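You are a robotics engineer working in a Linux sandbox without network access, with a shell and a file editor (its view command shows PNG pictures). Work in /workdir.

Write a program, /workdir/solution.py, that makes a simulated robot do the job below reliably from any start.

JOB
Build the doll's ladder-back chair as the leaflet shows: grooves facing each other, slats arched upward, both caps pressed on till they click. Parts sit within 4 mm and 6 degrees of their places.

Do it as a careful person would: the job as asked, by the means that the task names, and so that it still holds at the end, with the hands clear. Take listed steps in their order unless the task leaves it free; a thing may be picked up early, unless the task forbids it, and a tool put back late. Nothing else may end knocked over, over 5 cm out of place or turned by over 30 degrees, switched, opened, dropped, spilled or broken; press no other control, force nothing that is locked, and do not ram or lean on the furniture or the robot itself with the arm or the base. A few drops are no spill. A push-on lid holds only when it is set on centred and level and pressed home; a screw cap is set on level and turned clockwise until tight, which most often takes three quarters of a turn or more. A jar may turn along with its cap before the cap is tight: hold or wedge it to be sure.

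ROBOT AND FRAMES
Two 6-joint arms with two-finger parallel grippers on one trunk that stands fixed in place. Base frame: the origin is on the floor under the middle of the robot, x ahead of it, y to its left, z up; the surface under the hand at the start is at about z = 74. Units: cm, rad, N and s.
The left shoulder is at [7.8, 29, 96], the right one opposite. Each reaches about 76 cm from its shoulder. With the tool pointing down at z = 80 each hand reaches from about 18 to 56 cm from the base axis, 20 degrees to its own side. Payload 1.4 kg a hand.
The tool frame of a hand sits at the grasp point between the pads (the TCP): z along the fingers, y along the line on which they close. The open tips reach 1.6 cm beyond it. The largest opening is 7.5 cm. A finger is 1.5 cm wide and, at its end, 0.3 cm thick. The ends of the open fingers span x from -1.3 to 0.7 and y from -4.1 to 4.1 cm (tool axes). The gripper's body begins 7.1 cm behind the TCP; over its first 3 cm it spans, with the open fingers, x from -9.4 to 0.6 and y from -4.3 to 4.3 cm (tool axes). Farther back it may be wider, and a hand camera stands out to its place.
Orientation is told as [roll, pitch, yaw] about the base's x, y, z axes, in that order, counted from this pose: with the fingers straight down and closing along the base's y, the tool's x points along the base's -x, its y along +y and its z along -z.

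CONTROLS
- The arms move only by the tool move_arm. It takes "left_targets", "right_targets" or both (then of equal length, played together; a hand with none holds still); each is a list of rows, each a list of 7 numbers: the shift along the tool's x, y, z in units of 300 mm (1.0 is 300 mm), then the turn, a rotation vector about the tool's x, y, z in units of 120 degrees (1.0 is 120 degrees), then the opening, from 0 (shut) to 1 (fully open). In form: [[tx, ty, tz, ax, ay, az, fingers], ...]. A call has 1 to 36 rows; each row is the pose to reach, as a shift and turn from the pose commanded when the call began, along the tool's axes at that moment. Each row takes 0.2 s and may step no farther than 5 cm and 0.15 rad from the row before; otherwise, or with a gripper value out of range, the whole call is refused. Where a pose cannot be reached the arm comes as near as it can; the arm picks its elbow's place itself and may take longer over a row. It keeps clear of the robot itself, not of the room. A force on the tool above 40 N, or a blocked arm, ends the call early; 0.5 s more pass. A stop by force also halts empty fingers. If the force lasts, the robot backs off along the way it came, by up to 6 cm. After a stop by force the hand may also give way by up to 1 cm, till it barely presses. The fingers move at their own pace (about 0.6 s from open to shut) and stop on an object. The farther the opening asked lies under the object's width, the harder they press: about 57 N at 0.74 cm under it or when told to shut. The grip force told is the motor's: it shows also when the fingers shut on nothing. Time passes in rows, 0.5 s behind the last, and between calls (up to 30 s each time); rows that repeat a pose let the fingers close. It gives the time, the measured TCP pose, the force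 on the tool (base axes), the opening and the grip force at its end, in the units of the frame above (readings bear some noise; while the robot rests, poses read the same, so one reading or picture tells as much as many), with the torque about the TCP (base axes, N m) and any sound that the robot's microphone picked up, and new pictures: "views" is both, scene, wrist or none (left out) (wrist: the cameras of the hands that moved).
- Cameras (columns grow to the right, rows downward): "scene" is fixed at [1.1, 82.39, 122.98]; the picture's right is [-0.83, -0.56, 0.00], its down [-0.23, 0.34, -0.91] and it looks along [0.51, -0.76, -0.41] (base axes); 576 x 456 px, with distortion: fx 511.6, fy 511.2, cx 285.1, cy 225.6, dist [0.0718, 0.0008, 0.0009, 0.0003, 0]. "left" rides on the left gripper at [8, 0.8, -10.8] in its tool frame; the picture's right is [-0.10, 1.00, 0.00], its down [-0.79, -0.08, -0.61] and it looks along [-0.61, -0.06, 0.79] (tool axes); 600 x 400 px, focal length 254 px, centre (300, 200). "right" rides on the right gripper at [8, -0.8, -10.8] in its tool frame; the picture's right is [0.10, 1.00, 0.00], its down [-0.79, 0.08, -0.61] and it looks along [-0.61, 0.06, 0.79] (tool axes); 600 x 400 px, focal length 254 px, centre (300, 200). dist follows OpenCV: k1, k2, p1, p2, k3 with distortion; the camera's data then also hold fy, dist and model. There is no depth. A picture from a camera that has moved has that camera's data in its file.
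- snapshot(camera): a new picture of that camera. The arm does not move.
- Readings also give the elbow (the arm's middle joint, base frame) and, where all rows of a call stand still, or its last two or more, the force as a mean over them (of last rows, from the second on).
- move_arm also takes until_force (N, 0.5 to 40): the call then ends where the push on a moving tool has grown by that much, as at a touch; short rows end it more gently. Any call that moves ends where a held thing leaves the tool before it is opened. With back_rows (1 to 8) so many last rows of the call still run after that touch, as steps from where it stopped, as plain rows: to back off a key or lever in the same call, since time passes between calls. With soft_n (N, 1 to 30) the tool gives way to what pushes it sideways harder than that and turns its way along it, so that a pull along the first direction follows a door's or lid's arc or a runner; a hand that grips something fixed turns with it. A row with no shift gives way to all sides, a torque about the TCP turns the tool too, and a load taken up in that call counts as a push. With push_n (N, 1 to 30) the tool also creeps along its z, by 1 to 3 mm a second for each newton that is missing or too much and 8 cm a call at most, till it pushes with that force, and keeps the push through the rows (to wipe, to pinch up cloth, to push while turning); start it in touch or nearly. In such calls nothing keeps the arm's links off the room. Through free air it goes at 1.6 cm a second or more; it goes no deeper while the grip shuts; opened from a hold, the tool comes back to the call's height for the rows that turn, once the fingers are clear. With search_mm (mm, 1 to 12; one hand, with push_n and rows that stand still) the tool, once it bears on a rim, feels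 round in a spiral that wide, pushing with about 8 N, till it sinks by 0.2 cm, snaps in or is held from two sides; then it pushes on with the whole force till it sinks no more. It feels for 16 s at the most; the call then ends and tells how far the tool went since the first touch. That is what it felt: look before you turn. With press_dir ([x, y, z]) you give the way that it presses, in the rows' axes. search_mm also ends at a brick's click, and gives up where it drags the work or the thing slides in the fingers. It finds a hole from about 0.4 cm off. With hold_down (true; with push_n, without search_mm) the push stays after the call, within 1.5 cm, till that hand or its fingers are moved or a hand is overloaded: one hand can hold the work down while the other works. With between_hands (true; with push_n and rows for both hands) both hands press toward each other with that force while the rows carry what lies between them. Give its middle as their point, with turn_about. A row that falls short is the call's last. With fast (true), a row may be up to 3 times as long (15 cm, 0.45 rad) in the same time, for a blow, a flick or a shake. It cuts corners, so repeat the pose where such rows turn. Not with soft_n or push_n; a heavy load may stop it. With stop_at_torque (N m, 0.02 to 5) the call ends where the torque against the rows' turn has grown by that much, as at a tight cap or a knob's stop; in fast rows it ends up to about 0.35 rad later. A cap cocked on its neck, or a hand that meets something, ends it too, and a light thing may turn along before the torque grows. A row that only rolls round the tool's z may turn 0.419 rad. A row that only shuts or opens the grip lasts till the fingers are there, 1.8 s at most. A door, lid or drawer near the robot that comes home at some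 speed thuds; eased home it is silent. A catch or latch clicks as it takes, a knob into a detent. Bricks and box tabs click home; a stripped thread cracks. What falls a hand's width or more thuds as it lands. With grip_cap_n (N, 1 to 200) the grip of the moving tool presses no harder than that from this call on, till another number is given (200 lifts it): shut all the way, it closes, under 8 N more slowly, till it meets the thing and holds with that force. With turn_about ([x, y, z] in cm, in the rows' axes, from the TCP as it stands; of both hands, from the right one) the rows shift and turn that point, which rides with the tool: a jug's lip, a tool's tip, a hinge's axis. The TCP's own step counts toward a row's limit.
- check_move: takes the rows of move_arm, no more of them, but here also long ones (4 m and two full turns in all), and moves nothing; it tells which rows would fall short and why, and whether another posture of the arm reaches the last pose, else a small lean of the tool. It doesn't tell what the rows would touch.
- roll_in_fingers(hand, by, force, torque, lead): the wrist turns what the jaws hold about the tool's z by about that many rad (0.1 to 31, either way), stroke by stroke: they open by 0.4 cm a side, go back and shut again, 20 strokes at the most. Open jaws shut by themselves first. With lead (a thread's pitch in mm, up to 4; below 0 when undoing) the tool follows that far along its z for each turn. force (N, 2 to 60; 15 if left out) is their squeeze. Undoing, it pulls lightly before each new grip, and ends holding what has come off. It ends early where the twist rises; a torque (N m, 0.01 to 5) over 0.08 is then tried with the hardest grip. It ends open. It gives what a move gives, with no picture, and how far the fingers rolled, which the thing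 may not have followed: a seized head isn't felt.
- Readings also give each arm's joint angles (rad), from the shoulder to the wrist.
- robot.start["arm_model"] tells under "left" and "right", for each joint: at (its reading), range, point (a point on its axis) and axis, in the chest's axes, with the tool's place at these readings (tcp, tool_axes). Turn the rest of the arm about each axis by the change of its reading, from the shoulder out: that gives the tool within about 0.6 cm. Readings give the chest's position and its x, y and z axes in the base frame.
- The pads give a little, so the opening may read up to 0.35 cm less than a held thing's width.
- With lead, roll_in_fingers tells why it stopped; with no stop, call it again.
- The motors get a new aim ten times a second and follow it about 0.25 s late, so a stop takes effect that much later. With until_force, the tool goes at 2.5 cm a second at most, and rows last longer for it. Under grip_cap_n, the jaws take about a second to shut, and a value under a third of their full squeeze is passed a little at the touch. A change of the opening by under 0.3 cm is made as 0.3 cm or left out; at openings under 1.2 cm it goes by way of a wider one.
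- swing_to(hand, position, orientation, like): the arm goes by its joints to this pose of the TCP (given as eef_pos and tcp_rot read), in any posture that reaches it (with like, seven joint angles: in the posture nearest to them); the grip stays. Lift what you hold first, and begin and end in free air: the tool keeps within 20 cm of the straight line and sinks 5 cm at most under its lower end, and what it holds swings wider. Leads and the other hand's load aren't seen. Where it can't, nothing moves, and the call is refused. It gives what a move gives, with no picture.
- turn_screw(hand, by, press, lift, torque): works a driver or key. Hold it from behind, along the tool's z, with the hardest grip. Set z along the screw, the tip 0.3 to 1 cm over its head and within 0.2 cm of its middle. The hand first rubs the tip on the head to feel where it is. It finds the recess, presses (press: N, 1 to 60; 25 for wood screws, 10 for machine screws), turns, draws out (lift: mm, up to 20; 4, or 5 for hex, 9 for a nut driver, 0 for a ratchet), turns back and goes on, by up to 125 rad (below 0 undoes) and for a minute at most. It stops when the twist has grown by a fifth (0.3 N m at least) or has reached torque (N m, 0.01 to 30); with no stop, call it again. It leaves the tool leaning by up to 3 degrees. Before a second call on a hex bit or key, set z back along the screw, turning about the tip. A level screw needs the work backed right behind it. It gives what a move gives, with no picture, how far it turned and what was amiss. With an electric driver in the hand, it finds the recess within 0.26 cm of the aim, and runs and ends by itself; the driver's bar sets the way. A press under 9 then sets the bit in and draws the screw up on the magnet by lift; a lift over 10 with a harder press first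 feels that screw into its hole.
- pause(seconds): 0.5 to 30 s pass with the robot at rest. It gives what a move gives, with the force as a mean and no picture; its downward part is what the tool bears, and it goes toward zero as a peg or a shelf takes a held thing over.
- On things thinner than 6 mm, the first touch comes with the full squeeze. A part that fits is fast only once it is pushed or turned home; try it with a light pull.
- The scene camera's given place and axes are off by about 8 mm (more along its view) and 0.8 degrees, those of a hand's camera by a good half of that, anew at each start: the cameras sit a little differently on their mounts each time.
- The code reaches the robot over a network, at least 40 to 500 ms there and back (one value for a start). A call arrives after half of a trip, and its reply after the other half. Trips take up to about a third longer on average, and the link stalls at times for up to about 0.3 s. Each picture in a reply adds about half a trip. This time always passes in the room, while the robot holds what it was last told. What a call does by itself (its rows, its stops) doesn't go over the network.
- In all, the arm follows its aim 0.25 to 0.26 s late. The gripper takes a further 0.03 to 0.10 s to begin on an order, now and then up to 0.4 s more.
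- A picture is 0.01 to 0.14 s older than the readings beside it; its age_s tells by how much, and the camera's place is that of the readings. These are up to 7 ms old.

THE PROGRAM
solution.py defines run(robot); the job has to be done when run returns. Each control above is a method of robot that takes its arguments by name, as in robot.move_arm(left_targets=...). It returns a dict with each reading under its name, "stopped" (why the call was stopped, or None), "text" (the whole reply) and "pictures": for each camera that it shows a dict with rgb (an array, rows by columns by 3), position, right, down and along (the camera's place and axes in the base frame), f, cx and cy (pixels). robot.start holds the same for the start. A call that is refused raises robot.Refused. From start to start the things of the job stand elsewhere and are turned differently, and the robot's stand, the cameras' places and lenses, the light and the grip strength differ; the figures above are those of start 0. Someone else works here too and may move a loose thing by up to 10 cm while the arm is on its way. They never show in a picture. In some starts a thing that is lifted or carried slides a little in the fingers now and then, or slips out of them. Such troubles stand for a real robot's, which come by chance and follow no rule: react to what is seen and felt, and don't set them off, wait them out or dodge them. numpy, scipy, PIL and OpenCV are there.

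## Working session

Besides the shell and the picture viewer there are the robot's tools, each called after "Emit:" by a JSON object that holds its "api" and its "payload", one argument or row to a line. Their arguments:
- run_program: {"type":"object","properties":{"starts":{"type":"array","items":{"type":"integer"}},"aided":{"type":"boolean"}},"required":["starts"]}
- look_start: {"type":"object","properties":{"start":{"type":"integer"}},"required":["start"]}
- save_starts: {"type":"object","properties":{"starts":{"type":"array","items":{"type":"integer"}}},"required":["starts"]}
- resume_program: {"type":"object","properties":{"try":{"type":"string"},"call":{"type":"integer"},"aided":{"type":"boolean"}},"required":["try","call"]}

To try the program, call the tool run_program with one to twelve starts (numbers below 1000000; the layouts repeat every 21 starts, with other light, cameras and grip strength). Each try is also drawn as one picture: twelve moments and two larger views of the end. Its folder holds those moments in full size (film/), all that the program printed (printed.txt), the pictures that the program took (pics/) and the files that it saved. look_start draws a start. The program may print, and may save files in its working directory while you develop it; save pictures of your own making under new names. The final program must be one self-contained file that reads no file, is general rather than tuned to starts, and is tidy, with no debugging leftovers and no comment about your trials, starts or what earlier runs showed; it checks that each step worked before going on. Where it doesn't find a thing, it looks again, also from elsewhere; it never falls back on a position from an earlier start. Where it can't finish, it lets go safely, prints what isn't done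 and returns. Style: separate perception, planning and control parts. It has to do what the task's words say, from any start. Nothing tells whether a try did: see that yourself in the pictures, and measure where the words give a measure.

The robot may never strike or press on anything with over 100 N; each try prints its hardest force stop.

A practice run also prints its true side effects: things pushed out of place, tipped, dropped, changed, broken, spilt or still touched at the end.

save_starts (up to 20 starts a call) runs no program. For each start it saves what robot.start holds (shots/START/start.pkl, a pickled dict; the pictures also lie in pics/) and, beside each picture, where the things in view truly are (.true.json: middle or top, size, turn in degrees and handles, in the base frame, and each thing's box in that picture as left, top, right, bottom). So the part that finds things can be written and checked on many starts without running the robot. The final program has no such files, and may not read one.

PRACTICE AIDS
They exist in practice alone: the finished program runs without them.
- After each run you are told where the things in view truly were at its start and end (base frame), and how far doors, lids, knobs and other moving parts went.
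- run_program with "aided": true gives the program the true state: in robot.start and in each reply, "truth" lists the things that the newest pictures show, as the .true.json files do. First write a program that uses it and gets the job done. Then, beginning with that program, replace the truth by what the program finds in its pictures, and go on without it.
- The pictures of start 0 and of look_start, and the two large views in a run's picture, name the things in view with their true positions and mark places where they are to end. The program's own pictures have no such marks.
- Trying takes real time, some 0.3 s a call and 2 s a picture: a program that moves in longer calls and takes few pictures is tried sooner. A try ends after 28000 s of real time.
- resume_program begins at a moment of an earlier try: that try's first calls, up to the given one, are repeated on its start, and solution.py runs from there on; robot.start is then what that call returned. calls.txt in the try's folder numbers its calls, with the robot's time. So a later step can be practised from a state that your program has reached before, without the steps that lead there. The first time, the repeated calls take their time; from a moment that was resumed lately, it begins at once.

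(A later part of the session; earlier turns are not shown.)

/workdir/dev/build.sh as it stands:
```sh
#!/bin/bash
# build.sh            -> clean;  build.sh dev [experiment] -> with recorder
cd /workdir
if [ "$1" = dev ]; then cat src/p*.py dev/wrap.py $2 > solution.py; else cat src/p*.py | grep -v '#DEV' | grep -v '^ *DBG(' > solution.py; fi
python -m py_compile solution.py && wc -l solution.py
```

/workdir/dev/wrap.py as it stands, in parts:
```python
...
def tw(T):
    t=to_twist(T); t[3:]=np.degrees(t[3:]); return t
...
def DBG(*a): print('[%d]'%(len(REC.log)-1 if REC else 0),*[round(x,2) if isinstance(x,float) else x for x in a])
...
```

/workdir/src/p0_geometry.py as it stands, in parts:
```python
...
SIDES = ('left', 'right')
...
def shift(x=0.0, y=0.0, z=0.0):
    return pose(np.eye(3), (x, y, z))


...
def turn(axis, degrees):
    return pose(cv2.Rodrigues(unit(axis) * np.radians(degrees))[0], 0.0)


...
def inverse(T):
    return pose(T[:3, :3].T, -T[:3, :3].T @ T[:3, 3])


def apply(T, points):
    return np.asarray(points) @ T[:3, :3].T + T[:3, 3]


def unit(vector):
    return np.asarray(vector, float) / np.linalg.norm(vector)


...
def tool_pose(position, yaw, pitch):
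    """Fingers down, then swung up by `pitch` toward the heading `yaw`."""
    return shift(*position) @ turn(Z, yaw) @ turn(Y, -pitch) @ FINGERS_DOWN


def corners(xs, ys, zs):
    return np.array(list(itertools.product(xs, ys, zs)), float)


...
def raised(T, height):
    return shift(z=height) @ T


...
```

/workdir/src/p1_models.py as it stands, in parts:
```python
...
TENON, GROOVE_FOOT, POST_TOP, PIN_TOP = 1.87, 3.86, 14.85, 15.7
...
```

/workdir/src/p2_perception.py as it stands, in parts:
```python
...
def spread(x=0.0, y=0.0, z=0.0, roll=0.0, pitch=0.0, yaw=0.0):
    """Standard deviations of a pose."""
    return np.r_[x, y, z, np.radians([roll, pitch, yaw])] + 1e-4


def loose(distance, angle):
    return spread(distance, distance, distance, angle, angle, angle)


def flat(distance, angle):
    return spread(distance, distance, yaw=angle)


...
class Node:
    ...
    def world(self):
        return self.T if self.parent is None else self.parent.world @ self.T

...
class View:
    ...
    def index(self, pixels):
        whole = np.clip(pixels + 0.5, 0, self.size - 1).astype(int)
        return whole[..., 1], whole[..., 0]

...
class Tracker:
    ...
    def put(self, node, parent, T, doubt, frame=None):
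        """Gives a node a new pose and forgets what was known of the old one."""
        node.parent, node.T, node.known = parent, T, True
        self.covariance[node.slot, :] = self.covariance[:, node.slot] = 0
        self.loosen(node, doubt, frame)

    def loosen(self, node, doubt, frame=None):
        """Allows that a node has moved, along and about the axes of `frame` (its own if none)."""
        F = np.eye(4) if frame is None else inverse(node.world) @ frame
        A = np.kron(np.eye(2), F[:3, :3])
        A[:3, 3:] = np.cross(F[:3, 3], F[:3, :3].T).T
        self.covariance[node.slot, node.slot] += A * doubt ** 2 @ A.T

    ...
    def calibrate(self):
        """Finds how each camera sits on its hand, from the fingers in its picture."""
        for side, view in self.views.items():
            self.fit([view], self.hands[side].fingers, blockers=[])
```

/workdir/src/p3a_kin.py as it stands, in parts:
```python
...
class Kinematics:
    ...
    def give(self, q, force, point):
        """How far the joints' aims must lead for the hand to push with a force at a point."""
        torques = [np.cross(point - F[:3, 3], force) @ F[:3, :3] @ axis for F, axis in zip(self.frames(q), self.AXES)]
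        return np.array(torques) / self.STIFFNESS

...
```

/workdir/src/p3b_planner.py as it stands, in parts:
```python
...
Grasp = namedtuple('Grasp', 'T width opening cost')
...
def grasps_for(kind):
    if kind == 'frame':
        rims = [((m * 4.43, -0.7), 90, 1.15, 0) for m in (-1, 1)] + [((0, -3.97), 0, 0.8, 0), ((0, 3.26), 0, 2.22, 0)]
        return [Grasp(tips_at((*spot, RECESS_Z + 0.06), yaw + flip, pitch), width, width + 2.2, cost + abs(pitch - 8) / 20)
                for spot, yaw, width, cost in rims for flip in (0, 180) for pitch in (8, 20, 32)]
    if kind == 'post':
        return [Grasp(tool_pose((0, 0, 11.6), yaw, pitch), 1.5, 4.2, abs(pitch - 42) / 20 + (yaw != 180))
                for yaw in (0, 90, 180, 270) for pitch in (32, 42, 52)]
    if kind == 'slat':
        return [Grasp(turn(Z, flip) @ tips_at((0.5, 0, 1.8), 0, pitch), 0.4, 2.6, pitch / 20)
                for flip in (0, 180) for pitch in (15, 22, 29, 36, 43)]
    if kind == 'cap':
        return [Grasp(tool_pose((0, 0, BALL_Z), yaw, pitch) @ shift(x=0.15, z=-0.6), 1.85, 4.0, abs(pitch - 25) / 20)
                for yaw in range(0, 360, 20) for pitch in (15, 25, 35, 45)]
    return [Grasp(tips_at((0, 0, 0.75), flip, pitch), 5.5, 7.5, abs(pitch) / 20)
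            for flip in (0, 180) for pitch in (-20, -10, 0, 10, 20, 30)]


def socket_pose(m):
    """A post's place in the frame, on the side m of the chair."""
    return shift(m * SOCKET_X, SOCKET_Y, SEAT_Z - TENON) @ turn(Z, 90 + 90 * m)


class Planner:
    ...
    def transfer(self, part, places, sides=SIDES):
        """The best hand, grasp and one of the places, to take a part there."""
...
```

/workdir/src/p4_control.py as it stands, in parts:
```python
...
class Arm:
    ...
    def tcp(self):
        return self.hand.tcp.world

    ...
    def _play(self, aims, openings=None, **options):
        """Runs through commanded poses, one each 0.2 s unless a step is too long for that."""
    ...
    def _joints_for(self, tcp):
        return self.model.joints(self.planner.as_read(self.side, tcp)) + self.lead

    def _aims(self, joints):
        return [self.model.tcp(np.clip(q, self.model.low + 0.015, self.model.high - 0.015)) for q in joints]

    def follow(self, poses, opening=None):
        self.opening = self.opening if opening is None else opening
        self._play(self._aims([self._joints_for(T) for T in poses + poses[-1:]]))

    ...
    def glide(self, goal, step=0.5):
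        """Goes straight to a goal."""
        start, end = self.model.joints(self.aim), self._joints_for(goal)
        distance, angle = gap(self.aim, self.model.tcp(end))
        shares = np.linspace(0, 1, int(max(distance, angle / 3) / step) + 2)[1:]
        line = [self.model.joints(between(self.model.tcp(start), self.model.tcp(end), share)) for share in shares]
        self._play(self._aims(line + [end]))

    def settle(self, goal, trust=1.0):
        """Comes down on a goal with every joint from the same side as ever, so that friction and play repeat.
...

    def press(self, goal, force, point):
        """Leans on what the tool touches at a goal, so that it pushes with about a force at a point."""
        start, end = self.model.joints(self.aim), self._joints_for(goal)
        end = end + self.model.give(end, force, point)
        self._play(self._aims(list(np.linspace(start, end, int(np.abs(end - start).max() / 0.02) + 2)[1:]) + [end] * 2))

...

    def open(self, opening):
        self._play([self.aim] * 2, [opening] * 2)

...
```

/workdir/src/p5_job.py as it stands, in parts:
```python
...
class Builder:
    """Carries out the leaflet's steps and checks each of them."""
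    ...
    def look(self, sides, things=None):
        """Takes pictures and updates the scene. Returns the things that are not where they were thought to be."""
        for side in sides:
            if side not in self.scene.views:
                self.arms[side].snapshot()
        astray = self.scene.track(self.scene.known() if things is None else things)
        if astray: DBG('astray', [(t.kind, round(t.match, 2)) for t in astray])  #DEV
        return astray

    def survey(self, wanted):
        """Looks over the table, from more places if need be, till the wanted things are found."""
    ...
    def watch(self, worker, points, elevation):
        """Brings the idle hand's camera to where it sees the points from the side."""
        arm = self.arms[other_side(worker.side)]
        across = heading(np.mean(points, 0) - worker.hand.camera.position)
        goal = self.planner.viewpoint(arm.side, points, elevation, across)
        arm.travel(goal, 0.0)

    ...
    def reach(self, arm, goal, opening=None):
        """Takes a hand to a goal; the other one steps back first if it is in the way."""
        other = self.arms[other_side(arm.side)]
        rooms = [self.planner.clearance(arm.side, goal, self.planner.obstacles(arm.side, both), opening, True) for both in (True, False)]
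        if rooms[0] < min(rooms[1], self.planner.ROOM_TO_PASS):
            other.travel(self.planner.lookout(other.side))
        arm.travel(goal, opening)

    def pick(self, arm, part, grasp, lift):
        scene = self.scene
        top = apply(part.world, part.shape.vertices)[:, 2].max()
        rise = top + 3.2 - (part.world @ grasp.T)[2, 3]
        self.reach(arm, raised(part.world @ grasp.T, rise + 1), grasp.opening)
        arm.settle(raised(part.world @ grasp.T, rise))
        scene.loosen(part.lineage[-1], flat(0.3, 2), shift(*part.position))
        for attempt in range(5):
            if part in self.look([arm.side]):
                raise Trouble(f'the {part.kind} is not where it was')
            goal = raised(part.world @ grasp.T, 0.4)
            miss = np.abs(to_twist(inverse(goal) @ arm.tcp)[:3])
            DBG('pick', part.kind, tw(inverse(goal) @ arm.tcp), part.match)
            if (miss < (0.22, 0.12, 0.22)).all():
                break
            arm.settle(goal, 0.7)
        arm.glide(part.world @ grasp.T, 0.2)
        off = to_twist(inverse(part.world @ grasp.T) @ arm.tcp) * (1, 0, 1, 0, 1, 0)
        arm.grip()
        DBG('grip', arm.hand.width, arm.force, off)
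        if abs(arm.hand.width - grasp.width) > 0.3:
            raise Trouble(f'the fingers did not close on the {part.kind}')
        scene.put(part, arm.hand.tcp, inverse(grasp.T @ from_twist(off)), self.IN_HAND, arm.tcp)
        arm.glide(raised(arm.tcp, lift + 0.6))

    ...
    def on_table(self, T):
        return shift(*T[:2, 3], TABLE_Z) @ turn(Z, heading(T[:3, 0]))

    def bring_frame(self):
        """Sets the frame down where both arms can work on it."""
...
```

```bash
cd /workdir; python - <<'E'
p='src/p3b_planner.py'; s=open(p).read()
s=s.replace("""Grasp(tool_pose((0, 0, 11.6), yaw, pitch), 1.5, 4.2, abs(pitch - 42) / 20 + (yaw != 180))
                for yaw in (0, 90, 180, 270) for pitch in (32, 42, 52)]""","""Grasp(tool_pose((0, 0, 10.2), yaw, pitch), 1.5, 4.2, abs(pitch - 34) / 12 + (yaw != 180))
                for yaw in (0, 90, 180, 270) for pitch in (34, 42, 50)]""")
open(p,'w').write(s)
p='src/p4_control.py'; s=open(p).read()
a=s.index('    def press('); b=s.index('    def open(')
s=s[:a]+'''    def press(self, point, *stages):
        """Leans on what the tool touches at a point. Each stage is a pose of the tool and the force to push with there."""
        joints = [self.model.joints(self.aim)]
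        for goal, force in stages:
            end = self._joints_for(goal)
            end = end + self.model.give(end, force, point)
            joints += list(np.linspace(joints[-1], end, int(np.abs(end - joints[-1]).max() / 0.012) + 2)[1:])
        self._play(self._aims(joints[1:] + joints[-1:]))

    def grip(self, width):
        """Shuts the fingers, slowly till they are about to touch."""
        openings = list(np.arange(width + 0.1, self.opening - 0.3, 0.5)[::-1]) + [0.0] * 2
        self._play([self.aim] * len(openings), openings)

'''+s[b:]
open(p,'w').write(s)
p='src/p5_job.py'; s=open(p).read()
s=s.replace("arm.grip()","arm.grip(grasp.width)").replace(", part.match)",", scene.report)")
s=s.replace("[(t.kind, round(t.match, 2)) for t in astray]","[r for r in self.scene.report if r[2] < .33]")
s=s.replace("DBG('pick', part.kind, tw(inverse(goal) @ arm.tcp), scene.report)","DBG('pick', part.kind, tw(inverse(goal) @ arm.tcp))")
open(p,'w').write(s)
E
cat > dev/x_post.py <<'E'
def main(robot):
    b=Builder(robot); sc=b.scene; sc.calibrate(); b.survey(sc.boards+[sc.frame]); b.bring_frame()
    F=sc.frame; rng=np.random.default_rng(); post=sc.posts[rng.integers(2)]
    side,grasp,n=b.planner.transfer(post,[F.world@socket_pose(m) for m in (-1,1)]); m=(-1,1)[n]; arm=b.arms[side]
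    DBG(side,m,tw(grasp.T))
    b.pick(arm,post,grasp,3.5)
    b.look([side],[post]); DBG('in hand',tw(grasp.T@post.T))
    mouth=lambda: F.world@socket_pose(m)@shift(z=TENON)
    G=lambda T: mouth()@T@inverse(post.T)
    b.reach(arm,G(shift(z=2.8)))
    b.watch(arm,apply(mouth(),corners((-.5,.5),(-.5,.5),(0.1,2))),35)
    def show(tag,things=[F,post]):
        F0=F.world
        b.look(SIDES,things); e=tw(inverse(mouth())@post.world); DBG(tag,e,'frame',tw(inverse(F0)@F.world)[[0,1,5]],'F',arm.force,min(r[2] for r in sc.report)); return e
    def touched(tag):
        sc.loosen(F,spread(.3,.3,.03,.5,.5,3)); sc.loosen(post,b.IN_HAND/3,arm.tcp); sc.loosen(arm.hand.tcp,loose(.1,.5)); return show(tag)
    arm.settle(G(shift(z=2.0))); show('high',None)
    arm.settle(G(shift(z=.8)),.6); show('mid')
    d=unit([1,m,0])   # inward, in the post's axes
    for mode in 'ECBDECB':
        a=rng.uniform(0,6.28); off=.12*np.array([np.cos(a),np.sin(a),0])
        T=shift(*off)
        if mode=='E': T=shift(*(off-.25*d))@turn(np.cross(Z,d),10)
        arm.settle(G(shift(z=.45)@T),.4); show(mode+' hover')
        p=mouth()[:3,3]; D=mouth()[:3,:3]@d
        if mode=='E':
            arm.press(p,(G(T),0*Z),(G(T),-2*Z),(G(shift(*.3*d)@T),-2*Z+1.3*D),(G(shift(*.3*d-.4*Z)@T),-2*Z+1*D),(G(shift(*.3*d-.4*Z)@T),-2*Z))
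        if mode=='C':
            arm.follow([G(shift(*(.35*np.sin(k*1.1),.35*np.cos(k*1.45),.2-.035*k))@T) for k in range(26)]+[G(shift(z=-.7)@T)])
        if mode in 'BD':
            arm.press(p,(G(T),0*Z),(G(shift(z=-.1)@T),-2*Z))
        e=touched(mode+' DOWN')
        if mode=='B' and e[2]>-.1:
            u=unit([-e[0],-e[1],0]); U=mouth()[:3,:3]@u
            arm.press(p,(G(shift(z=-.1)),-2*Z+1.2*U),(G(shift(z=-.4)),-2*Z+.8*U),(G(shift(z=-.4)),-2*Z)); e=touched('B DRAG')
        if mode=='D':
            dn=(arm.aim[:3,:3].T@-Z).tolist()
            r=robot.move_arm(**{side+'_targets':[[0]*7]*3},push_n=4,search_mm=4,press_dir=dn); sc.follow(r,side); arm.reply=r
            rel=robot.check_move(**{side+'_targets':[[0]*7]}); print(rel['text'][:400])
            arm.aim=arm.model.tcp(arm.model.joints(arm.hand.read.T)+arm.lead)
            e=touched('D SEARCH')
        print('RESULT',mode,e[2]<-.15)
        arm.glide(raised(arm.tcp,1.2-min(e[2],0))); sc.put(F,None,b.on_table(F.world),flat(.4,4)); arm.settle(G(shift(z=1.0)),.4); show('up')
E
dev/build.sh dev dev/x_post.py
```

```text
1447 solution.py
```

Emit:
{"api": "run_program", "payload": {
  "starts": [0,1,4,5,7,8],
  "aided": true
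}}

```text
start 0: the program ran to its end; ended at 220 s after 114 calls; force stops 0; side effects: dollchair post1 is still touched; picture: runs/010_start0/film.png
truly, at the start (base frame, cm): doll chair frame middle [51.3, 9.6, 78.2], turned 40.0 degrees; grooved post middle [52.6, 34.6, 82.6], turned 176.0 degrees; grooved post middle [52.1, -18.8, 82.6], turned 167.0 degrees; arched slat middle [40.4, 46.5, 76.6], turned -94.0 degrees; arched slat middle [47.3, 46.0, 76.6], turned -94.0 degrees; arched slat middle [54.3, 45.5, 76.6], turned -94.0 degrees; seat pad middle [46.9, -26.3, 75.7], turned 148.0 degrees; post cap middle [30.9, 40.5, 75.2], turned 72.0 degrees; post cap middle [35.0, -18.3, 76.0], turned -107.0 degrees; parts board middle [44.9, -23.3, 75.3], turned -103.0 degrees; parts board middle [47.0, 41.0, 75.3], turned -94.0 degrees
truly, at the end (base frame, cm): doll chair frame middle [34.7, 1.1, 78.2], turned -88.0 degrees; grooved post middle [52.6, 34.6, 82.6], turned 176.0 degrees; grooved post middle [37.7, 5.4, 90.9], turned -89.0 degrees; arched slat middle [40.4, 46.5, 76.6], turned -94.0 degrees; arched slat middle [47.3, 46.0, 76.6], turned -94.0 degrees; arched slat middle [54.3, 45.5, 76.6], turned -94.0 degrees; seat pad middle [46.8, -26.3, 75.7], turned 148.0 degrees; post cap middle [30.9, 40.5, 75.2], turned 72.0 degrees; post cap middle [34.9, -18.3, 76.0], turned -107.0 degrees; parts board middle [44.9, -23.2, 75.3], turned -103.0 degrees; leaflet middle [73.3, -0.2, 87.3], turned -84.0 degrees; parts board middle [47.0, 41.0, 75.3], turned -94.0 degrees
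-0.01 -0.01] F [-0.7 -0.2  1.4] 0.73
[43] E DOWN [-0.3   0.13  0.06  6.94 10.42  0.05] frame [0.06 0.07 0.16] F [-0.5 -0.7  3.5] 0.74
RESULT E False
[47] up [-0.09  0.23  1.33  0.1   0.58 -2.11] frame [-0.11 -0.04  1.88] F [-0.4  0.4  1.1] 0.72
[50] C hover [ 0.13 -0.23  0.51 -0.01  0.05  0.02] frame [ 0.   -0.   -0.01] F [-0.3 -0.2 -1.1] 0.71
[53] C DOWN [-0.05  0.09 -1.79 -1.03 -1.07  0.8 ] frame [ 0.35 -0.45 -1.15] F [-0.7 -1.  -1.2] 0.73
RESULT C True
[57] up [-0.06  0.14  0.8  -0.34  0.15 -0.36] frame [ 0.1  -0.16  0.45] F [ 0.  -0.4  0.1] 0.72
[60] B hover [ 0.04  0.07  0.29 -0.33  0.01  0.05] frame [ 0.   -0.   -0.01] F [-0.2  0.5  0.5] 0.73
[63] B DOWN [-0.04  0.1  -0.58 -1.24 -0.28 -0.13] frame [ 0.25 -0.25  0.01] F [0.1 0.1 0.1] 0.74
RESULT B True
[67] up [-0.3   0.34  1.   -0.1   0.51  0.16] frame [ 0.24 -0.28 -0.01] F [-0.3  0.2  0. ] 0.73
[70] D hover [ 0.24 -0.15  0.09 -0.37 -0.45 -0.2 ] frame [-0.   -0.    0.02] F [-0.2  0.3 -0.2] 0.74
[73] D DOWN [ 0.22 -0.14  0.06 -0.39  0.42 -0.52] frame [-0.    0.03  0.05] F [0.  0.  4.5] 0.74
   [74] the right tool went since the first touch: [0.0, 0.0, 0.0]
   [75] every row is in reach
every row is in reach
[77] D SEARCH [ 0.11 -0.13  0.07 -0.27  1.34 -0.05] frame [-0.07  0.04  0.28] F [-0.42 -0.81  4.72] 0.74
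RESULT D False
[81] up [ 1.   -0.43  0.11 -0.86 -2.5  -0.61] frame [-0.03 -0.01  0.02] F [-1.2 -0.1  3. ] 0.73
[84] astray [('post', 'L', 0.32)]
[84] E hover [-0.22 -0.07 -0.25  6.36  8.17  1.38] frame [-0.   -0.04 -0.08] F [0.7 0.6 2.8] 0.32
[87] E DOWN [ 0.53 -0.02  0.14  7.95  6.98 -2.57] frame [-0.17  0.26  0.26] F [-1.6 -1.4  6. ] 0.74
RESULT E False
[91] up [ 0.54 -0.56  0.12 -0.85 -1.73 -0.35] frame [-0.09 -0.04 -0.08] F [-0.7  0.   1.4] 0.73
[94] C hover [ 0.33 -0.17  0.09 -0.45 -0.99 -0.41] frame [-0.   -0.    0.02] F [-0.3  0.3  1.9] 0.73
[97] C DOWN [ 0.13  0.11  0.07 -0.09  0.59 -1.06] frame [-0.05  0.08  0.44] F [-1.4 -2.   4.7] 0.73
RESULT C False
[101] up [ 0.17 -0.36  0.57 -0.56 -0.46  0.04] frame [ 0.   -0.   -0.03] F [-0.2 -1.2  0.3] 0.73
[104] B hover [ 0.25  0.01  0.18 -0.05 -0.4  -0.04] frame [ 0.   -0.    0.01] F [-0.5  0.6  1.3] 0.73
[107] B DOWN [ 0.21  0.02  0.06 -0.32  0.1  -0.17] frame [ 0.    0.01 -0.01] F [-0.5 -1.1  5. ] 0.73
[110] B DRAG [ 0.21  0.04  0.08 -0.26  2.81 -0.61] frame [0.05 0.07 0.12] F [ 0.7 -1.3  6.1] 0.74
RESULT B False
[114] up [ 0.06 -0.28  0.64 -0.39  0.04 -0.27] frame [-0.07  0.01  0.36] F [-0.7 -1.4  0.7] 0.73
calls 115 pics 58 wall 615 cpu 48

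start 1: the program ran to its end; ended at 233 s after 114 calls; force stops 0; side effects: dollchair post0 is still touched; picture: runs/010_start1/film.png
truly, at the start (base frame, cm): doll chair frame middle [55.8, -8.5, 78.2], turned 169.0 degrees; grooved post middle [58.6, 20.3, 82.6], turned -168.0 degrees; grooved post middle [54.5, -28.4, 82.6], turned 173.0 degrees; arched slat middle [43.6, 28.4, 76.6], turned -78.0 degrees; arched slat middle [50.5, 29.8, 76.6], turned -78.0 degrees; arched slat middle [57.3, 31.3, 76.6], turned -78.0 degrees; seat pad middle [46.8, -33.4, 75.7], turned 7.0 degrees; post cap middle [48.8, 22.1, 76.0], turned -105.0 degrees; post cap middle [37.7, -41.0, 76.0], turned -172.0 degrees; parts board middle [47.8, -33.6, 75.3], turned -97.0 degrees; parts board middle [51.5, 24.9, 75.3], turned -78.0 degrees
truly, at the end (base frame, cm): doll chair frame middle [29.7, -2.5, 83.2], turned -86.0 degrees; grooved post middle [33.6, -5.4, 94.0], turned 94.0 degrees; grooved post middle [54.5, -28.4, 82.6], turned 173.0 degrees; arched slat middle [43.6, 28.4, 76.6], turned -78.0 degrees; arched slat middle [50.4, 29.8, 76.6], turned -78.0 degrees; arched slat middle [57.3, 31.2, 76.6], turned -78.0 degrees; seat pad middle [46.8, -33.4, 75.7], turned 7.0 degrees; post cap middle [48.7, 22.1, 76.0], turned -105.0 degrees; post cap middle [37.7, -41.0, 76.0], turned -172.0 degrees; parts board middle [47.8, -33.6, 75.3], turned -97.0 degrees; parts board middle [51.4, 24.9, 75.3], turned -78.0 degrees
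0.01  0.01] F [-0.5 -0.5  0. ] 0.74
[56] C DOWN [-0.03 -0.12 -1.1  -0.18 -0.77 -0.28] frame [-0.05  0.05 -0.51] F [-0.2  0.2 -0.3] 0.74
RESULT C True
[60] up [-0.   -0.21  1.02 -0.27  0.6  -0.01] frame [-0.04 -0.11  0.03] F [ 0.6 -0.7  0.2] 0.74
[63] B hover [ 0.07 -0.11  0.37 -0.01  0.2   0.08] frame [-0.01 -0.01  0.01] F [-0.6  1.2 -0.1] 0.73
[66] B DOWN [-0.02 -0.09 -0.92  0.72 -1.16 -0.98] frame [-0.39 -0.29  0.58] F [-0.9  2.1 -1. ] 0.74
RESULT B True
[70] up [-0.09 -0.09  0.87  0.01  0.43  0.36] frame [-0.15 -0.14 -0.48] F [-0.8  1.3  0.5] 0.74
[73] D hover [-0.07 -0.17  0.58 -0.18  0.1   0.28] frame [ 0.   -0.    0.02] F [-0.4  0.4  0. ] 0.74
[76] D DOWN [-0.02 -0.1  -0.54  0.06 -1.32 -0.79] frame [-0.18 -0.12  0.36] F [0.  0.1 0.7] 0.74
   [77] the left tool went since the first touch: [0.02, -0.19, -0.7] | stopped in row 3 (left hand): it sank and bears again, or is held from two sides; the commanded pose is now the measured one
   [78] every row is in reach
every row is in reach
[80] D SEARCH [-0.04 -0.15 -1.82 -0.16 -0.71 -0.67] frame [ 0.11 -0.   -0.43] F [-0.15  0.14  2.83] 0.75
RESULT D True
[84] astray [('frame', 'R', 0.26)]
[84] up [ 1.88 -0.48  0.37 -0.19 -1.44 -1.04] frame [ 1.14 -0.4   1.33] F [-0.3  0.6 -0.7] 0.26
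[87] E hover [ 0.09 -0.45 -0.02 -7.73  5.7   1.15] frame [-0.06 -0.05  0.15] F [-1.2  0.4 -0.3] 0.36
[90] astray [('post', 'R', 0.28), ('post', 'R', 0.28)]
[90] E DOWN [ 1.08  0.44 -2.01 -4.29  3.37 -1.42] frame [-0.25 -0.27  2.73] F [-0.7 -0.2 -0.9] 0.28
RESULT E True
[94] up [ 0.42 -1.57  0.87 -0.2  -0.63  1.02] frame [ 0.01 -0.66 -1.13] F [-0.4  0.6 -0.5] 0.34
[97] astray [('frame', 'R', 0.21), ('frame', 'R', 0.21)]
[97] C hover [-0.01 -0.19  0.02 -0.26  0.01  0.13] frame [0.   0.   0.04] F [ 0.7  0.3 -0.5] 0.21
[100] astray [('frame', 'R', 0.31), ('frame', 'R', 0.23)]
[100] C DOWN [ 0.4  -0.18 -1.46  0.93 -2.14 -0.5 ] frame [ 0.16 -0.33 -0.25] F [-0.3  1.1 -1.2] 0.23
RESULT C True
[104] up [ 0.9  -1.34  0.61  0.16 -1.49 -3.65] frame [ 0.33 -1.56  4.12] F [-1.1 -0.2 -0.7] 0.33
[107] astray [('frame', 'R', 0.23), ('frame', 'R', 0.24)]
[107] B hover [ 0.08 -0.48  0.52 -0.06 -0.32 -0.17] frame [ 0.01 -0.01 -0.01] F [0.4 0.4 0.3] 0.23
[110] astray [('frame', 'R', 0.27), ('frame', 'R', 0.26)]
[110] B DOWN [ 0.37 -0.21 -1.34  0.74 -1.33 -0.15] frame [-0.07 -0.64 -0.51] F [ 0.8  0.1 -0.5] 0.26
RESULT B True
[114] up [ 1.21 -1.43  0.72  0.53 -0.4   0.14] frame [ 0.96 -1.44  1.2 ] F [0. 0. 0.] 0.36
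calls 115 pics 58 wall 612 cpu 47

start 4: the program ran to its end; ended at 197 s after 112 calls; force stops 0; side effects: dollchair post0 is still touched; picture: runs/010_start4/film.png
truly, at the start (base frame, cm): doll chair frame middle [51.2, 9.1, 78.2], turned -10.0 degrees; grooved post middle [51.2, 35.6, 82.6], turned -164.0 degrees; grooved post middle [52.3, -15.1, 82.6], turned -178.0 degrees; arched slat middle [35.6, 42.4, 76.6], turned -74.0 degrees; arched slat middle [42.3, 44.4, 76.6], turned -74.0 degrees; arched slat middle [49.1, 46.4, 76.6], turned -74.0 degrees; seat pad middle [42.5, -21.5, 75.7], turned -68.0 degrees; post cap middle [46.3, 30.3, 76.0], turned 1.0 degrees; post cap middle [56.8, -23.9, 76.0], turned -150.0 degrees; parts board middle [43.8, 39.6, 75.3], turned -74.0 degrees; parts board middle [46.5, -21.3, 75.3], turned -88.0 degrees
truly, at the end (base frame, cm): doll chair frame middle [32.5, 1.0, 78.2], turned -90.0 degrees; grooved post middle [36.5, -3.5, 91.3], turned 91.0 degrees; grooved post middle [52.3, -15.1, 82.6], turned -178.0 degrees; arched slat middle [35.6, 42.4, 76.6], turned -74.0 degrees; arched slat middle [42.3, 44.4, 76.6], turned -74.0 degrees; arched slat middle [49.0, 46.4, 76.6], turned -74.0 degrees; seat pad middle [42.5, -21.5, 75.7], turned -68.0 degrees; post cap middle [46.2, 30.2, 76.0], turned 1.0 degrees; post cap middle [56.8, -23.9, 76.0], turned -150.0 degrees; parts board middle [46.5, -21.3, 75.3], turned -88.0 degrees; leaflet middle [73.8, 9.0, 87.3], turned -94.0 degrees
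06] frame [ 0.08  0.01 -0.04] F [ 1.1 -0.7  0.5] 0.75
[48] C hover [ 0.13  0.05  0.4  -0.1  -0.03  0.15] frame [ 0.    0.   -0.01] F [-0.1  0.3  0.5] 0.77
[51] C DOWN [-0.   -0.11 -1.27  0.87 -1.05 -0.85] frame [-0.29 -0.13 -0.42] F [ 0.5 -0.8  0.3] 0.76
RESULT C True
[55] astray [('frame', 'R', 0.31), ('frame', 'R', 0.19)]
[55] up [ 0.84 -0.55  1.    0.22 -0.3   0.93] frame [ 0.6  -0.36 -1.28] F [ 0.4  0.5 -0.3] 0.19
[58] B hover [ 0.53 -0.02  0.04  0.46 -1.46 -0.13] frame [-0.27 -0.14  1.11] F [ 0.1 -0.4 -0.8] 0.43
[61] B DOWN [ 0.02 -0.1  -1.18 -0.04 -0.83 -0.63] frame [-0.04 -0.29 -0.02] F [ 0.7  0.9 -0.3] 0.77
RESULT B True
[65] up [-0.44 -0.43  1.37 -0.7   1.04  0.24] frame [-0.2  -0.22 -0.12] F [0.8 0.2 0.3] 0.75
[68] D hover [ 0.08 -0.03  0.5   0.02  0.63  0.26] frame [ 0. -0. -0.] F [0.5 0.4 0.3] 0.78
[71] D DOWN [ 0.23  0.09  0.08 -0.26 -0.67  0.07] frame [ 0.01 -0.   -0.02] F [-1.9  1.2  3.4] 0.77
   [72] the left tool went since the first touch: [-0.28, 0.02, -1.88] | stopped in row 3 (left hand): it sank and bears again, or is held from two sides; the commanded pose is now the measured one
   [73] every row is in reach
every row is in reach
[75] D SEARCH [-0.06 -0.15 -1.8   0.04 -0.55 -0.73] frame [-0.48 -0.45 -0.09] F [-0.26  0.37  3.94] 0.78
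RESULT D True
[79] up [ 1.06 -0.09  0.91 -0.57 -0.67 -1.97] frame [ 0.54 -0.02  2.57] F [ 0.2  1.6 -0.4] 0.34
[82] astray [('frame', 'R', 0.31), ('frame', 'R', 0.31)]
[82] E hover [ 0.16 -0.45 -0.07 -6.85  6.    0.69] frame [-0.04 -0.04 -0.17] F [ 0.2  0.5 -0.5] 0.31
[85] E DOWN [ 1.24  0.29 -0.24 -6.82  6.32  1.28] frame [ 0.76 -0.68 -1.14] F [ 0.4 -0.1  2.6] 0.4
RESULT E True
[89] up [-0.83  0.14  1.22  0.83  1.96 -0.02] frame [-0.03  0.03  0.04] F [-1.1  1.3 -0.7] 0.74
[92] C hover [-0.24 -0.08  0.81 -0.04  0.84  0.39] frame [ 0.01  0.   -0.03] F [-0.9  0.2  0.5] 0.74
[95] C DOWN [-0.53 -0.1   0.03 -0.91  1.53 -0.7 ] frame [ 0.06 -0.03  0.14] F [0.2 0.5 3.7] 0.76
RESULT C False
[99] up [-0.1  -0.17  1.37 -0.57  0.44  0.15] frame [0.03 0.01 0.11] F [ 0.5 -1.2  0.8] 0.75
[102] B hover [ 0.07 -0.02  0.5   0.06  0.24  0.4 ] frame [ 0.    0.   -0.01] F [0.  0.8 0.1] 0.76
[105] B DOWN [ 0.11 -0.02 -0.02 -0.23 -0.78 -0.26] frame [0.01 0.   0.04] F [0.6 0.1 5. ] 0.79
[108] B DRAG [-0.01 -0.1  -0.99  0.48 -1.07 -0.79] frame [-0.12 -0.35 -0.05] F [-0.3  0.1  0.3] 0.77
RESULT B True
[112] up [-0.18 -0.53  0.99 -0.59 -0.17  0.54] frame [-0.29 -0.2  -0.44] F [-0.2  0.7 -0.2] 0.75
calls 113 pics 58 wall 540 cpu 46

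start 5: the program ran to its end; ended at 198 s after 117 calls; force stops 0; side effects: dollchair post1 is still touched; picture: runs/010_start5/film.png
truly, at the start (base frame, cm): doll chair frame middle [52.9, -2.6, 78.2], turned 23.0 degrees; grooved post middle [53.2, 26.7, 82.6], turned -180.0 degrees; grooved post middle [53.3, -20.5, 82.6], turned -179.0 degrees; arched slat middle [40.1, 37.6, 76.6], turned -90.0 degrees; arched slat middle [47.1, 37.7, 76.6], turned -90.0 degrees; arched slat middle [54.1, 37.7, 76.6], turned -90.0 degrees; seat pad middle [47.5, -36.3, 75.7], turned 21.0 degrees; post cap middle [50.5, 33.7, 76.0], turned 51.0 degrees; post cap middle [57.9, -33.6, 76.0], turned -165.0 degrees; parts board middle [47.1, 32.7, 75.3], turned -90.0 degrees; parts board middle [47.4, -26.5, 75.3], turned -89.0 degrees
truly, at the end (base frame, cm): doll chair frame middle [32.5, -0.9, 79.8], turned -110.0 degrees; grooved post middle [53.2, 26.7, 82.6], turned -180.0 degrees; grooved post middle [37.0, 1.8, 91.0], turned -110.0 degrees; arched slat middle [40.1, 37.6, 76.6], turned -90.0 degrees; arched slat middle [47.1, 37.7, 76.6], turned -90.0 degrees; arched slat middle [54.1, 37.7, 76.6], turned -90.0 degrees; seat pad middle [47.5, -36.3, 75.7], turned 21.0 degrees; post cap middle [50.5, 33.7, 76.0], turned 51.0 degrees; post cap middle [57.8, -33.5, 76.0], turned -165.0 degrees; parts board middle [47.3, -26.5, 75.3], turned -89.0 degrees; parts board middle [47.1, 32.7, 75.3], turned -90.0 degrees; leaflet middle [74.1, 1.5, 87.3], turned -92.0 degrees
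me [-0.04 -0.19 -2.14] F [1.5 1.2 1.6] 0.75
RESULT E True
[50] up [-0.58  0.42  1.3   0.39  0.77  0.5 ] frame [ 0.33 -0.4  -0.33] F [ 0.3  0.8 -0.1] 0.72
[53] C hover [ 0.06  0.04  0.39 -0.59  0.23  0.04] frame [ 0.   -0.    0.04] F [-0.5 -0.1  0.6] 0.72
[56] C DOWN [-0.02  0.11 -1.44 -0.42 -0.89  2.08] frame [ 0.17 -0.25 -2.57] F [-0.6  0.3 -1. ] 0.72
RESULT C True
[60] up [-0.22  0.1   1.21 -0.18  0.51  0.28] frame [ 0.06 -0.09  0.07] F [0.2 0.  0.9] 0.72
[63] B hover [-0.12  0.14  0.65 -0.02  0.23  0.05] frame [ 0.   -0.    0.01] F [-0.4 -1.   0.2] 0.72
[66] B DOWN [-0.05  0.03 -0.14 -0.26  0.    0.19] frame [0.05 0.04 0.04] F [-0.4  0.3  1.8] 0.72
RESULT B False
[70] up [ 0.06 -0.04  0.82 -0.18 -0.22  0.37] frame [ 0.04 -0.05 -0.1 ] F [-0.6 -0.7  0.3] 0.73
[73] D hover [ 0.11  0.11  0.33 -0.31  0.13 -0.18] frame [-0.   -0.    0.01] F [-1.6 -1.1 -0.3] 0.73
[76] D DOWN [ 0.14  0.06 -0.   -0.24 -0.18 -0.01] frame [-0.    0.01  0.03] F [-0.1 -1.3  5.2] 0.73
   [77] the right tool went since the first touch: [0.03, -0.14, -1.87] | stopped in row 3 (right hand): it sank and bears again, or is held from two sides; the commanded pose is now the measured one
   [78] every row is in reach
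every row is in reach
[80] D SEARCH [-0.01  0.12 -1.81 -0.15 -0.64  2.04] frame [ 0.17 -0.22 -2.41] F [-0.27 -0.36  3.97] 0.74
RESULT D True
[84] up [-0.37  0.22  1.37  0.63  0.45  1.11] frame [ 0.2  -0.22 -0.67] F [-1.2 -0.2  0.7] 0.75
[87] E hover [-0.05  0.17  0.66  7.62  7.08  0.08] frame [-0.01 -0.01  0.03] F [-0.6 -0.3  0.2] 0.75
[90] E DOWN [-0.07  0.15 -0.34  6.97  7.04  1.8 ] frame [-0.01 -0.24 -1.94] F [-0.8  0.9  2.3] 0.75
RESULT E True
[94] up [-0.57  0.43  1.28  0.7   0.19  1.09] frame [ 0.39 -0.36 -0.9 ] F [-1.4  0.2  0.1] 0.74
[97] C hover [-0.1   0.02  0.3  -0.36  0.35 -0.06] frame [0.   0.   0.02] F [0.5 0.9 1.6] 0.75
[100] C DOWN [-0.07  0.1  -1.38 -0.41 -0.8   1.76] frame [ 0.14 -0.12 -2.26] F [ 0.3  0.4 -0.3] 0.76
RESULT C True
[104] up [-0.33  0.06  1.15  0.04  0.58  0.55] frame [ 0.16 -0.15 -0.23] F [ 0.4 -0.6  0.8] 0.74
[107] B hover [-0.04 -0.03  0.47 -0.06 -0.1   0.16] frame [-0.   -0.    0.01] F [ 0.5 -0.1  0.4] 0.74
[110] B DOWN [ 0.01 -0.08 -0.03 -0.29 -0.17  0.01] frame [-0.01  0.01  0.05] F [0.4 0.4 5.8] 0.76
[113] B DRAG [-0.    0.1  -1.11 -0.33 -1.67  2.27] frame [ 0.4  -0.39 -3.52] F [1.4 0.1 0.6] 0.76
RESULT B True
[117] up [-0.77 -0.04  0.7   0.97 -0.08  5.01] frame [ 1.04  0.41 -5.16] F [-1.1 -0.5  0.4] 0.39
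calls 118 pics 60 wall 538 cpu 44

start 7: the program ran to its end; ended at 218 s after 132 calls; force stops 0; side effects: dollchair post0 is still touched; picture: runs/010_start7/film.png
truly, at the start (base frame, cm): doll chair frame middle [49.6, -8.5, 78.2], turned 87.0 degrees; grooved post middle [52.3, 20.5, 82.6], turned 179.0 degrees; grooved post middle [53.5, -27.1, 82.6], turned 166.0 degrees; arched slat middle [39.4, 31.7, 76.6], turned -91.0 degrees; arched slat middle [46.4, 31.6, 76.6], turned -91.0 degrees; arched slat middle [53.4, 31.5, 76.6], turned -91.0 degrees; seat pad middle [46.3, -41.1, 75.7], turned 131.0 degrees; post cap middle [48.1, 24.2, 76.0], turned 60.0 degrees; post cap middle [58.8, -22.9, 76.0], turned 156.0 degrees; parts board middle [46.2, -31.4, 75.3], turned -104.0 degrees; parts board middle [46.4, 26.6, 75.3], turned -91.0 degrees
truly, at the end (base frame, cm): doll chair frame middle [32.2, 1.3, 78.2], turned -92.0 degrees; grooved post middle [35.5, -3.2, 91.3], turned 88.0 degrees; grooved post middle [53.5, -27.1, 82.6], turned 166.0 degrees; arched slat middle [39.4, 31.7, 76.6], turned -91.0 degrees; arched slat middle [46.4, 31.6, 76.6], turned -91.0 degrees; arched slat middle [53.4, 31.5, 76.6], turned -91.0 degrees; seat pad middle [46.3, -41.1, 75.7], turned 131.0 degrees; post cap middle [48.0, 24.2, 76.0], turned 60.0 degrees; post cap middle [58.8, -22.9, 76.0], turned 156.0 degrees; parts board middle [46.2, -31.4, 75.3], turned -104.0 degrees; parts board middle [46.3, 26.6, 75.3], turned -91.0 degrees; leaflet middle [74.2, 7.8, 87.3], turned -91.0 degrees
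3
[65] C hover [0.08 0.14 0.3  0.11 0.   0.02] frame [ 0.01  0.   -0.01] F [-0.5  0.2 -0.5] 0.74
[68] C DOWN [-0.43  0.16  0.06 -0.85  1.83 -1.03] frame [ 0.11 -0.02  0.53] F [0.  0.7 4.1] 0.74
RESULT C False
[72] up [ 0.13 -0.09  1.04 -0.07  0.01  0.1 ] frame [0.06 0.02 0.04] F [ 0.3 -0.2 -0.6] 0.75
[75] B hover [ 0.08  0.13  0.4   0.11 -0.13  0.22] frame [-0.01 -0.    0.03] F [ 0.2 -0.8  0.4] 0.73
[78] B DOWN [ 0.05  0.12  0.04 -0.01  0.11 -0.34] frame [-0.02  0.05 -0.04] F [ 0.5 -0.3  6. ] 0.74
[81] B DRAG [ 0.01  0.1   0.01 -0.18  1.49 -0.89] frame [0.   0.01 0.1 ] F [0.3 0.2 7.5] 0.74
RESULT B False
[85] up [ 0.17 -0.05  0.93  0.05 -0.09  0.2 ] frame [ 0.07 -0.02 -0.19] F [-0.5  1.   0.4] 0.74
[88] D hover [-0.16 -0.09  0.49  0.04  0.14 -0.07] frame [-0.   -0.   -0.02] F [-0.2  0.5  0.7] 0.73
[91] D DOWN [-0.05 -0.1  -0.46  0.18 -0.82 -0.53] frame [-0.2  -0.1   0.22] F [-0.1  0.1 -0.3] 0.73
   [92] the left tool went since the first touch: [0.04, -0.27, -0.75] | stopped in row 3 (left hand): it sank and bears again, or is held from two sides; the commanded pose is now the measured one
   [93] every row is in reach
every row is in reach
[95] D SEARCH [-0.06 -0.15 -1.8   0.01 -0.13 -0.09] frame [ 0.07 -0.02 -0.84] F [-0.06  0.13  2.95] 0.74
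RESULT D True
[99] astray [('frame', 'R', 0.26), ('frame', 'R', 0.21)]
[99] up [ 0.87 -0.53  0.5  -0.02 -0.26  0.16] frame [ 0.26 -0.61  0.18] F [ 0.8 -0.1  0.6] 0.21
[102] E hover [ 0.09 -0.43 -0.04 -7.21  5.45  0.81] frame [-0.42  0.01 -0.65] F [ 0.5 -0.4  0.2] 0.36
[105] E DOWN [ 0.01 -0.39 -1.93 -5.35  5.76  0.03] frame [-0.05 -1.97  0.37] F [ 0.  -0.2  0.3] 0.44
RESULT E True
[109] up [-0.72 -0.14  1.98  1.14  1.84  0.53] frame [-0.03 -0.02 -0.01] F [-0.4  0.   0.4] 0.61
[112] C hover [ 0.25 -0.06  1.13 -0.11  0.05  0.1 ] frame [-0.01 -0.   -0.03] F [ 0.6 -0.2 -1.1] 0.74
[115] C DOWN [-0.04 -0.12 -0.77 -0.23 -0.68 -0.36] frame [ 0.05 -0.09 -0.39] F [-0.1 -0.1 -0.1] 0.74
RESULT C True
[119] up [-0.12 -0.19  1.29 -0.07  0.56  0.05] frame [-0.05 -0.05  0.05] F [-0.2  0.8  0.2] 0.73
[122] B hover [ 0.25  0.18  0.26  0.27 -0.29  0.08] frame [-0. -0.  0.] F [-0.5  1.4 -0.2] 0.73
[125] B DOWN [ 0.08  0.    0.03 -0.21 -0.21 -0.2 ] frame [-0.01 -0.01  0.01] F [ 0.6 -0.2  4.7] 0.73
[128] B DRAG [-0.02 -0.01 -0.02 -0.08 -0.01 -0.16] frame [ 0.03 -0.01 -0.13] F [0.3 0.  5.4] 0.72
RESULT B False
[132] up [-0.08 -0.09  1.   -0.41  0.39  0.19] frame [ 0.   -0.01 -0.09] F [ 0.7  0.9 -0.5] 0.73
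calls 133 pics 63 wall 553 cpu 45

start 8: the program ran to its end; ended at 188 s after 114 calls; force stops 0; side effects: dollchair post1 is still touched; picture: runs/010_start8/film.png
truly, at the start (base frame, cm): doll chair frame middle [55.1, 0.7, 78.2], turned -72.0 degrees; grooved post middle [50.6, 26.9, 82.6], turned 176.0 degrees; grooved post middle [51.1, -21.4, 82.6], turned -179.0 degrees; arched slat middle [38.5, 38.8, 76.6], turned -94.0 degrees; arched slat middle [45.5, 38.3, 76.6], turned -94.0 degrees; arched slat middle [52.5, 37.7, 76.6], turned -94.0 degrees; seat pad middle [44.7, -35.2, 75.7], turned 147.0 degrees; post cap middle [61.2, 25.2, 75.2], turned -12.0 degrees; post cap middle [34.3, -21.1, 76.0], turned -127.0 degrees; parts board middle [45.2, -27.4, 75.3], turned -89.0 degrees; parts board middle [45.1, 33.3, 75.3], turned -94.0 degrees
truly, at the end (base frame, cm): doll chair frame middle [34.4, -2.1, 78.2], turned -114.0 degrees; grooved post middle [50.6, 26.9, 82.6], turned 176.0 degrees; grooved post middle [39.2, 0.5, 91.3], turned -117.0 degrees; arched slat middle [38.5, 38.8, 76.6], turned -94.0 degrees; arched slat middle [45.5, 38.3, 76.6], turned -94.0 degrees; arched slat middle [52.5, 37.7, 76.6], turned -94.0 degrees; seat pad middle [44.7, -35.2, 75.7], turned 147.0 degrees; post cap middle [61.2, 25.2, 75.2], turned -12.0 degrees; post cap middle [34.2, -21.2, 76.0], turned -127.0 degrees; parts board middle [45.1, -27.4, 75.3], turned -89.0 degrees; parts board middle [45.1, 33.3, 75.3], turned -94.0 degrees; leaflet middle [74.0, 3.0, 87.3], turned -90.0 degrees
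.6   0.41  1.37  0.49  0.6   1.01] frame [ 0.32 -0.39 -0.66] F [-0.5 -0.5  0.5] 0.73
[50] C hover [-0.13 -0.06  0.66 -0.18  0.43  0.32] frame [ 0.01 -0.01  0.01] F [-1.  -0.2 -0.4] 0.73
[53] C DOWN [-0.02  0.1  -1.2  -0.6  -0.63  1.86] frame [ 0.14 -0.53 -2.74] F [-1.6 -1.  -0.6] 0.75
RESULT C True
[57] up [-0.37  0.    1.   -0.33  0.85  0.36] frame [ 0.18 -0.19 -0.06] F [-0.4 -0.7 -0.2] 0.73
[60] B hover [-0.04 -0.1   0.56  0.02  0.08  0.02] frame [-0.    0.    0.04] F [ 0.3 -0.1  0.5] 0.76
[63] B DOWN [-0.01 -0.14 -0.   -0.53  0.14  0.19] frame [-0.01 -0.01  0.09] F [-0.1 -0.2  4.5] 0.73
[66] B DRAG [-0.01 -0.13  0.01 -0.73  0.84 -0.03] frame [-0.03  0.08 -0.1 ] F [-1.1 -0.1  4.7] 0.73
RESULT B False
[70] up [-0.07 -0.11  0.99 -0.1   0.22  0.04] frame [-0.01 -0.02  0.02] F [-0.4  0.   0.5] 0.74
[73] D hover [ 0.14  0.03  0.51 -0.1   0.13  0.14] frame [ 0.01 -0.   -0.02] F [ 0.5  0.6 -0.1] 0.74
[76] D DOWN [ 0.12 -0.06  0.03 -0.16 -0.31 -0.02] frame [ 0.01 -0.    0.  ] F [ 0.1 -0.7  4.2] 0.74
   [77] the right tool went since the first touch: [0.04, -0.05, -1.86] | stopped in row 3 (right hand): it sank and bears again, or is held from two sides; the commanded pose is now the measured one
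   [78] every row is in reach
every row is in reach
[80] D SEARCH [ 0.02  0.14 -1.77  0.34 -0.9   2.74] frame [ 0.02 -0.47 -3.92] F [-0.41 -0.49  4.04] 0.77
RESULT D True
[84] astray [('frame', 'R', 0.09), ('frame', 'R', 0.09)]
[84] up [-2.02 -1.62  1.21  0.68 -0.2   5.22] frame [ 1.79  1.12 -4.79] F [0.2 0.1 0.1] 0.09
[87] E hover [-0.36 -0.48  0.55  7.16  6.1   4.81] frame [-0.02  0.03 -0.07] F [ 1.4 -0.2  0.1] 0.57
[90] E DOWN [-0.35 -0.37  0.17  6.71  9.43  2.27] frame [-0.14  0.34 -4.91] F [ 0.2 -0.5  3.5] 0.77
RESULT E False
[94] up [-0.03  0.24  1.25  0.12  0.65 -0.64] frame [ 0.   -0.05 -0.24] F [-0.4  0.1 -0.3] 0.75
[97] C hover [-0.08 -0.06  0.67  0.    0.28 -0.19] frame [ 0.01  0.   -0.  ] F [ 0.  -0.2  1. ] 0.73
[100] C DOWN [-0.01  0.11 -1.03 -0.03 -0.54  2.62] frame [ 0.1 -0.4 -3.6] F [-0.5  0.1 -0.9] 0.77
RESULT C True
[104] up [-0.34 -0.09  1.09 -0.19  0.42  0.77] frame [ 0.14 -0.14 -0.32] F [-1.   0.  -0.1] 0.77
[107] B hover [-0.18  0.1   0.49 -0.27  0.38 -0.13] frame [ 0.   -0.    0.01] F [ 0.  -0.5  0.9] 0.77
[110] B DOWN [-0.05  0.08 -0.15 -0.35 -0.25 -0.06] frame [-0.01  0.01 -0.03] F [-0.5 -0.4  4.3] 0.77
RESULT B True
[114] up [-0.12 -0.02  0.94 -0.18  0.1   0.71] frame [ 0.06 -0.12 -0.98] F [-0.6  0.3  0.2] 0.78
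calls 115 pics 59 wall 501 cpu 41
```

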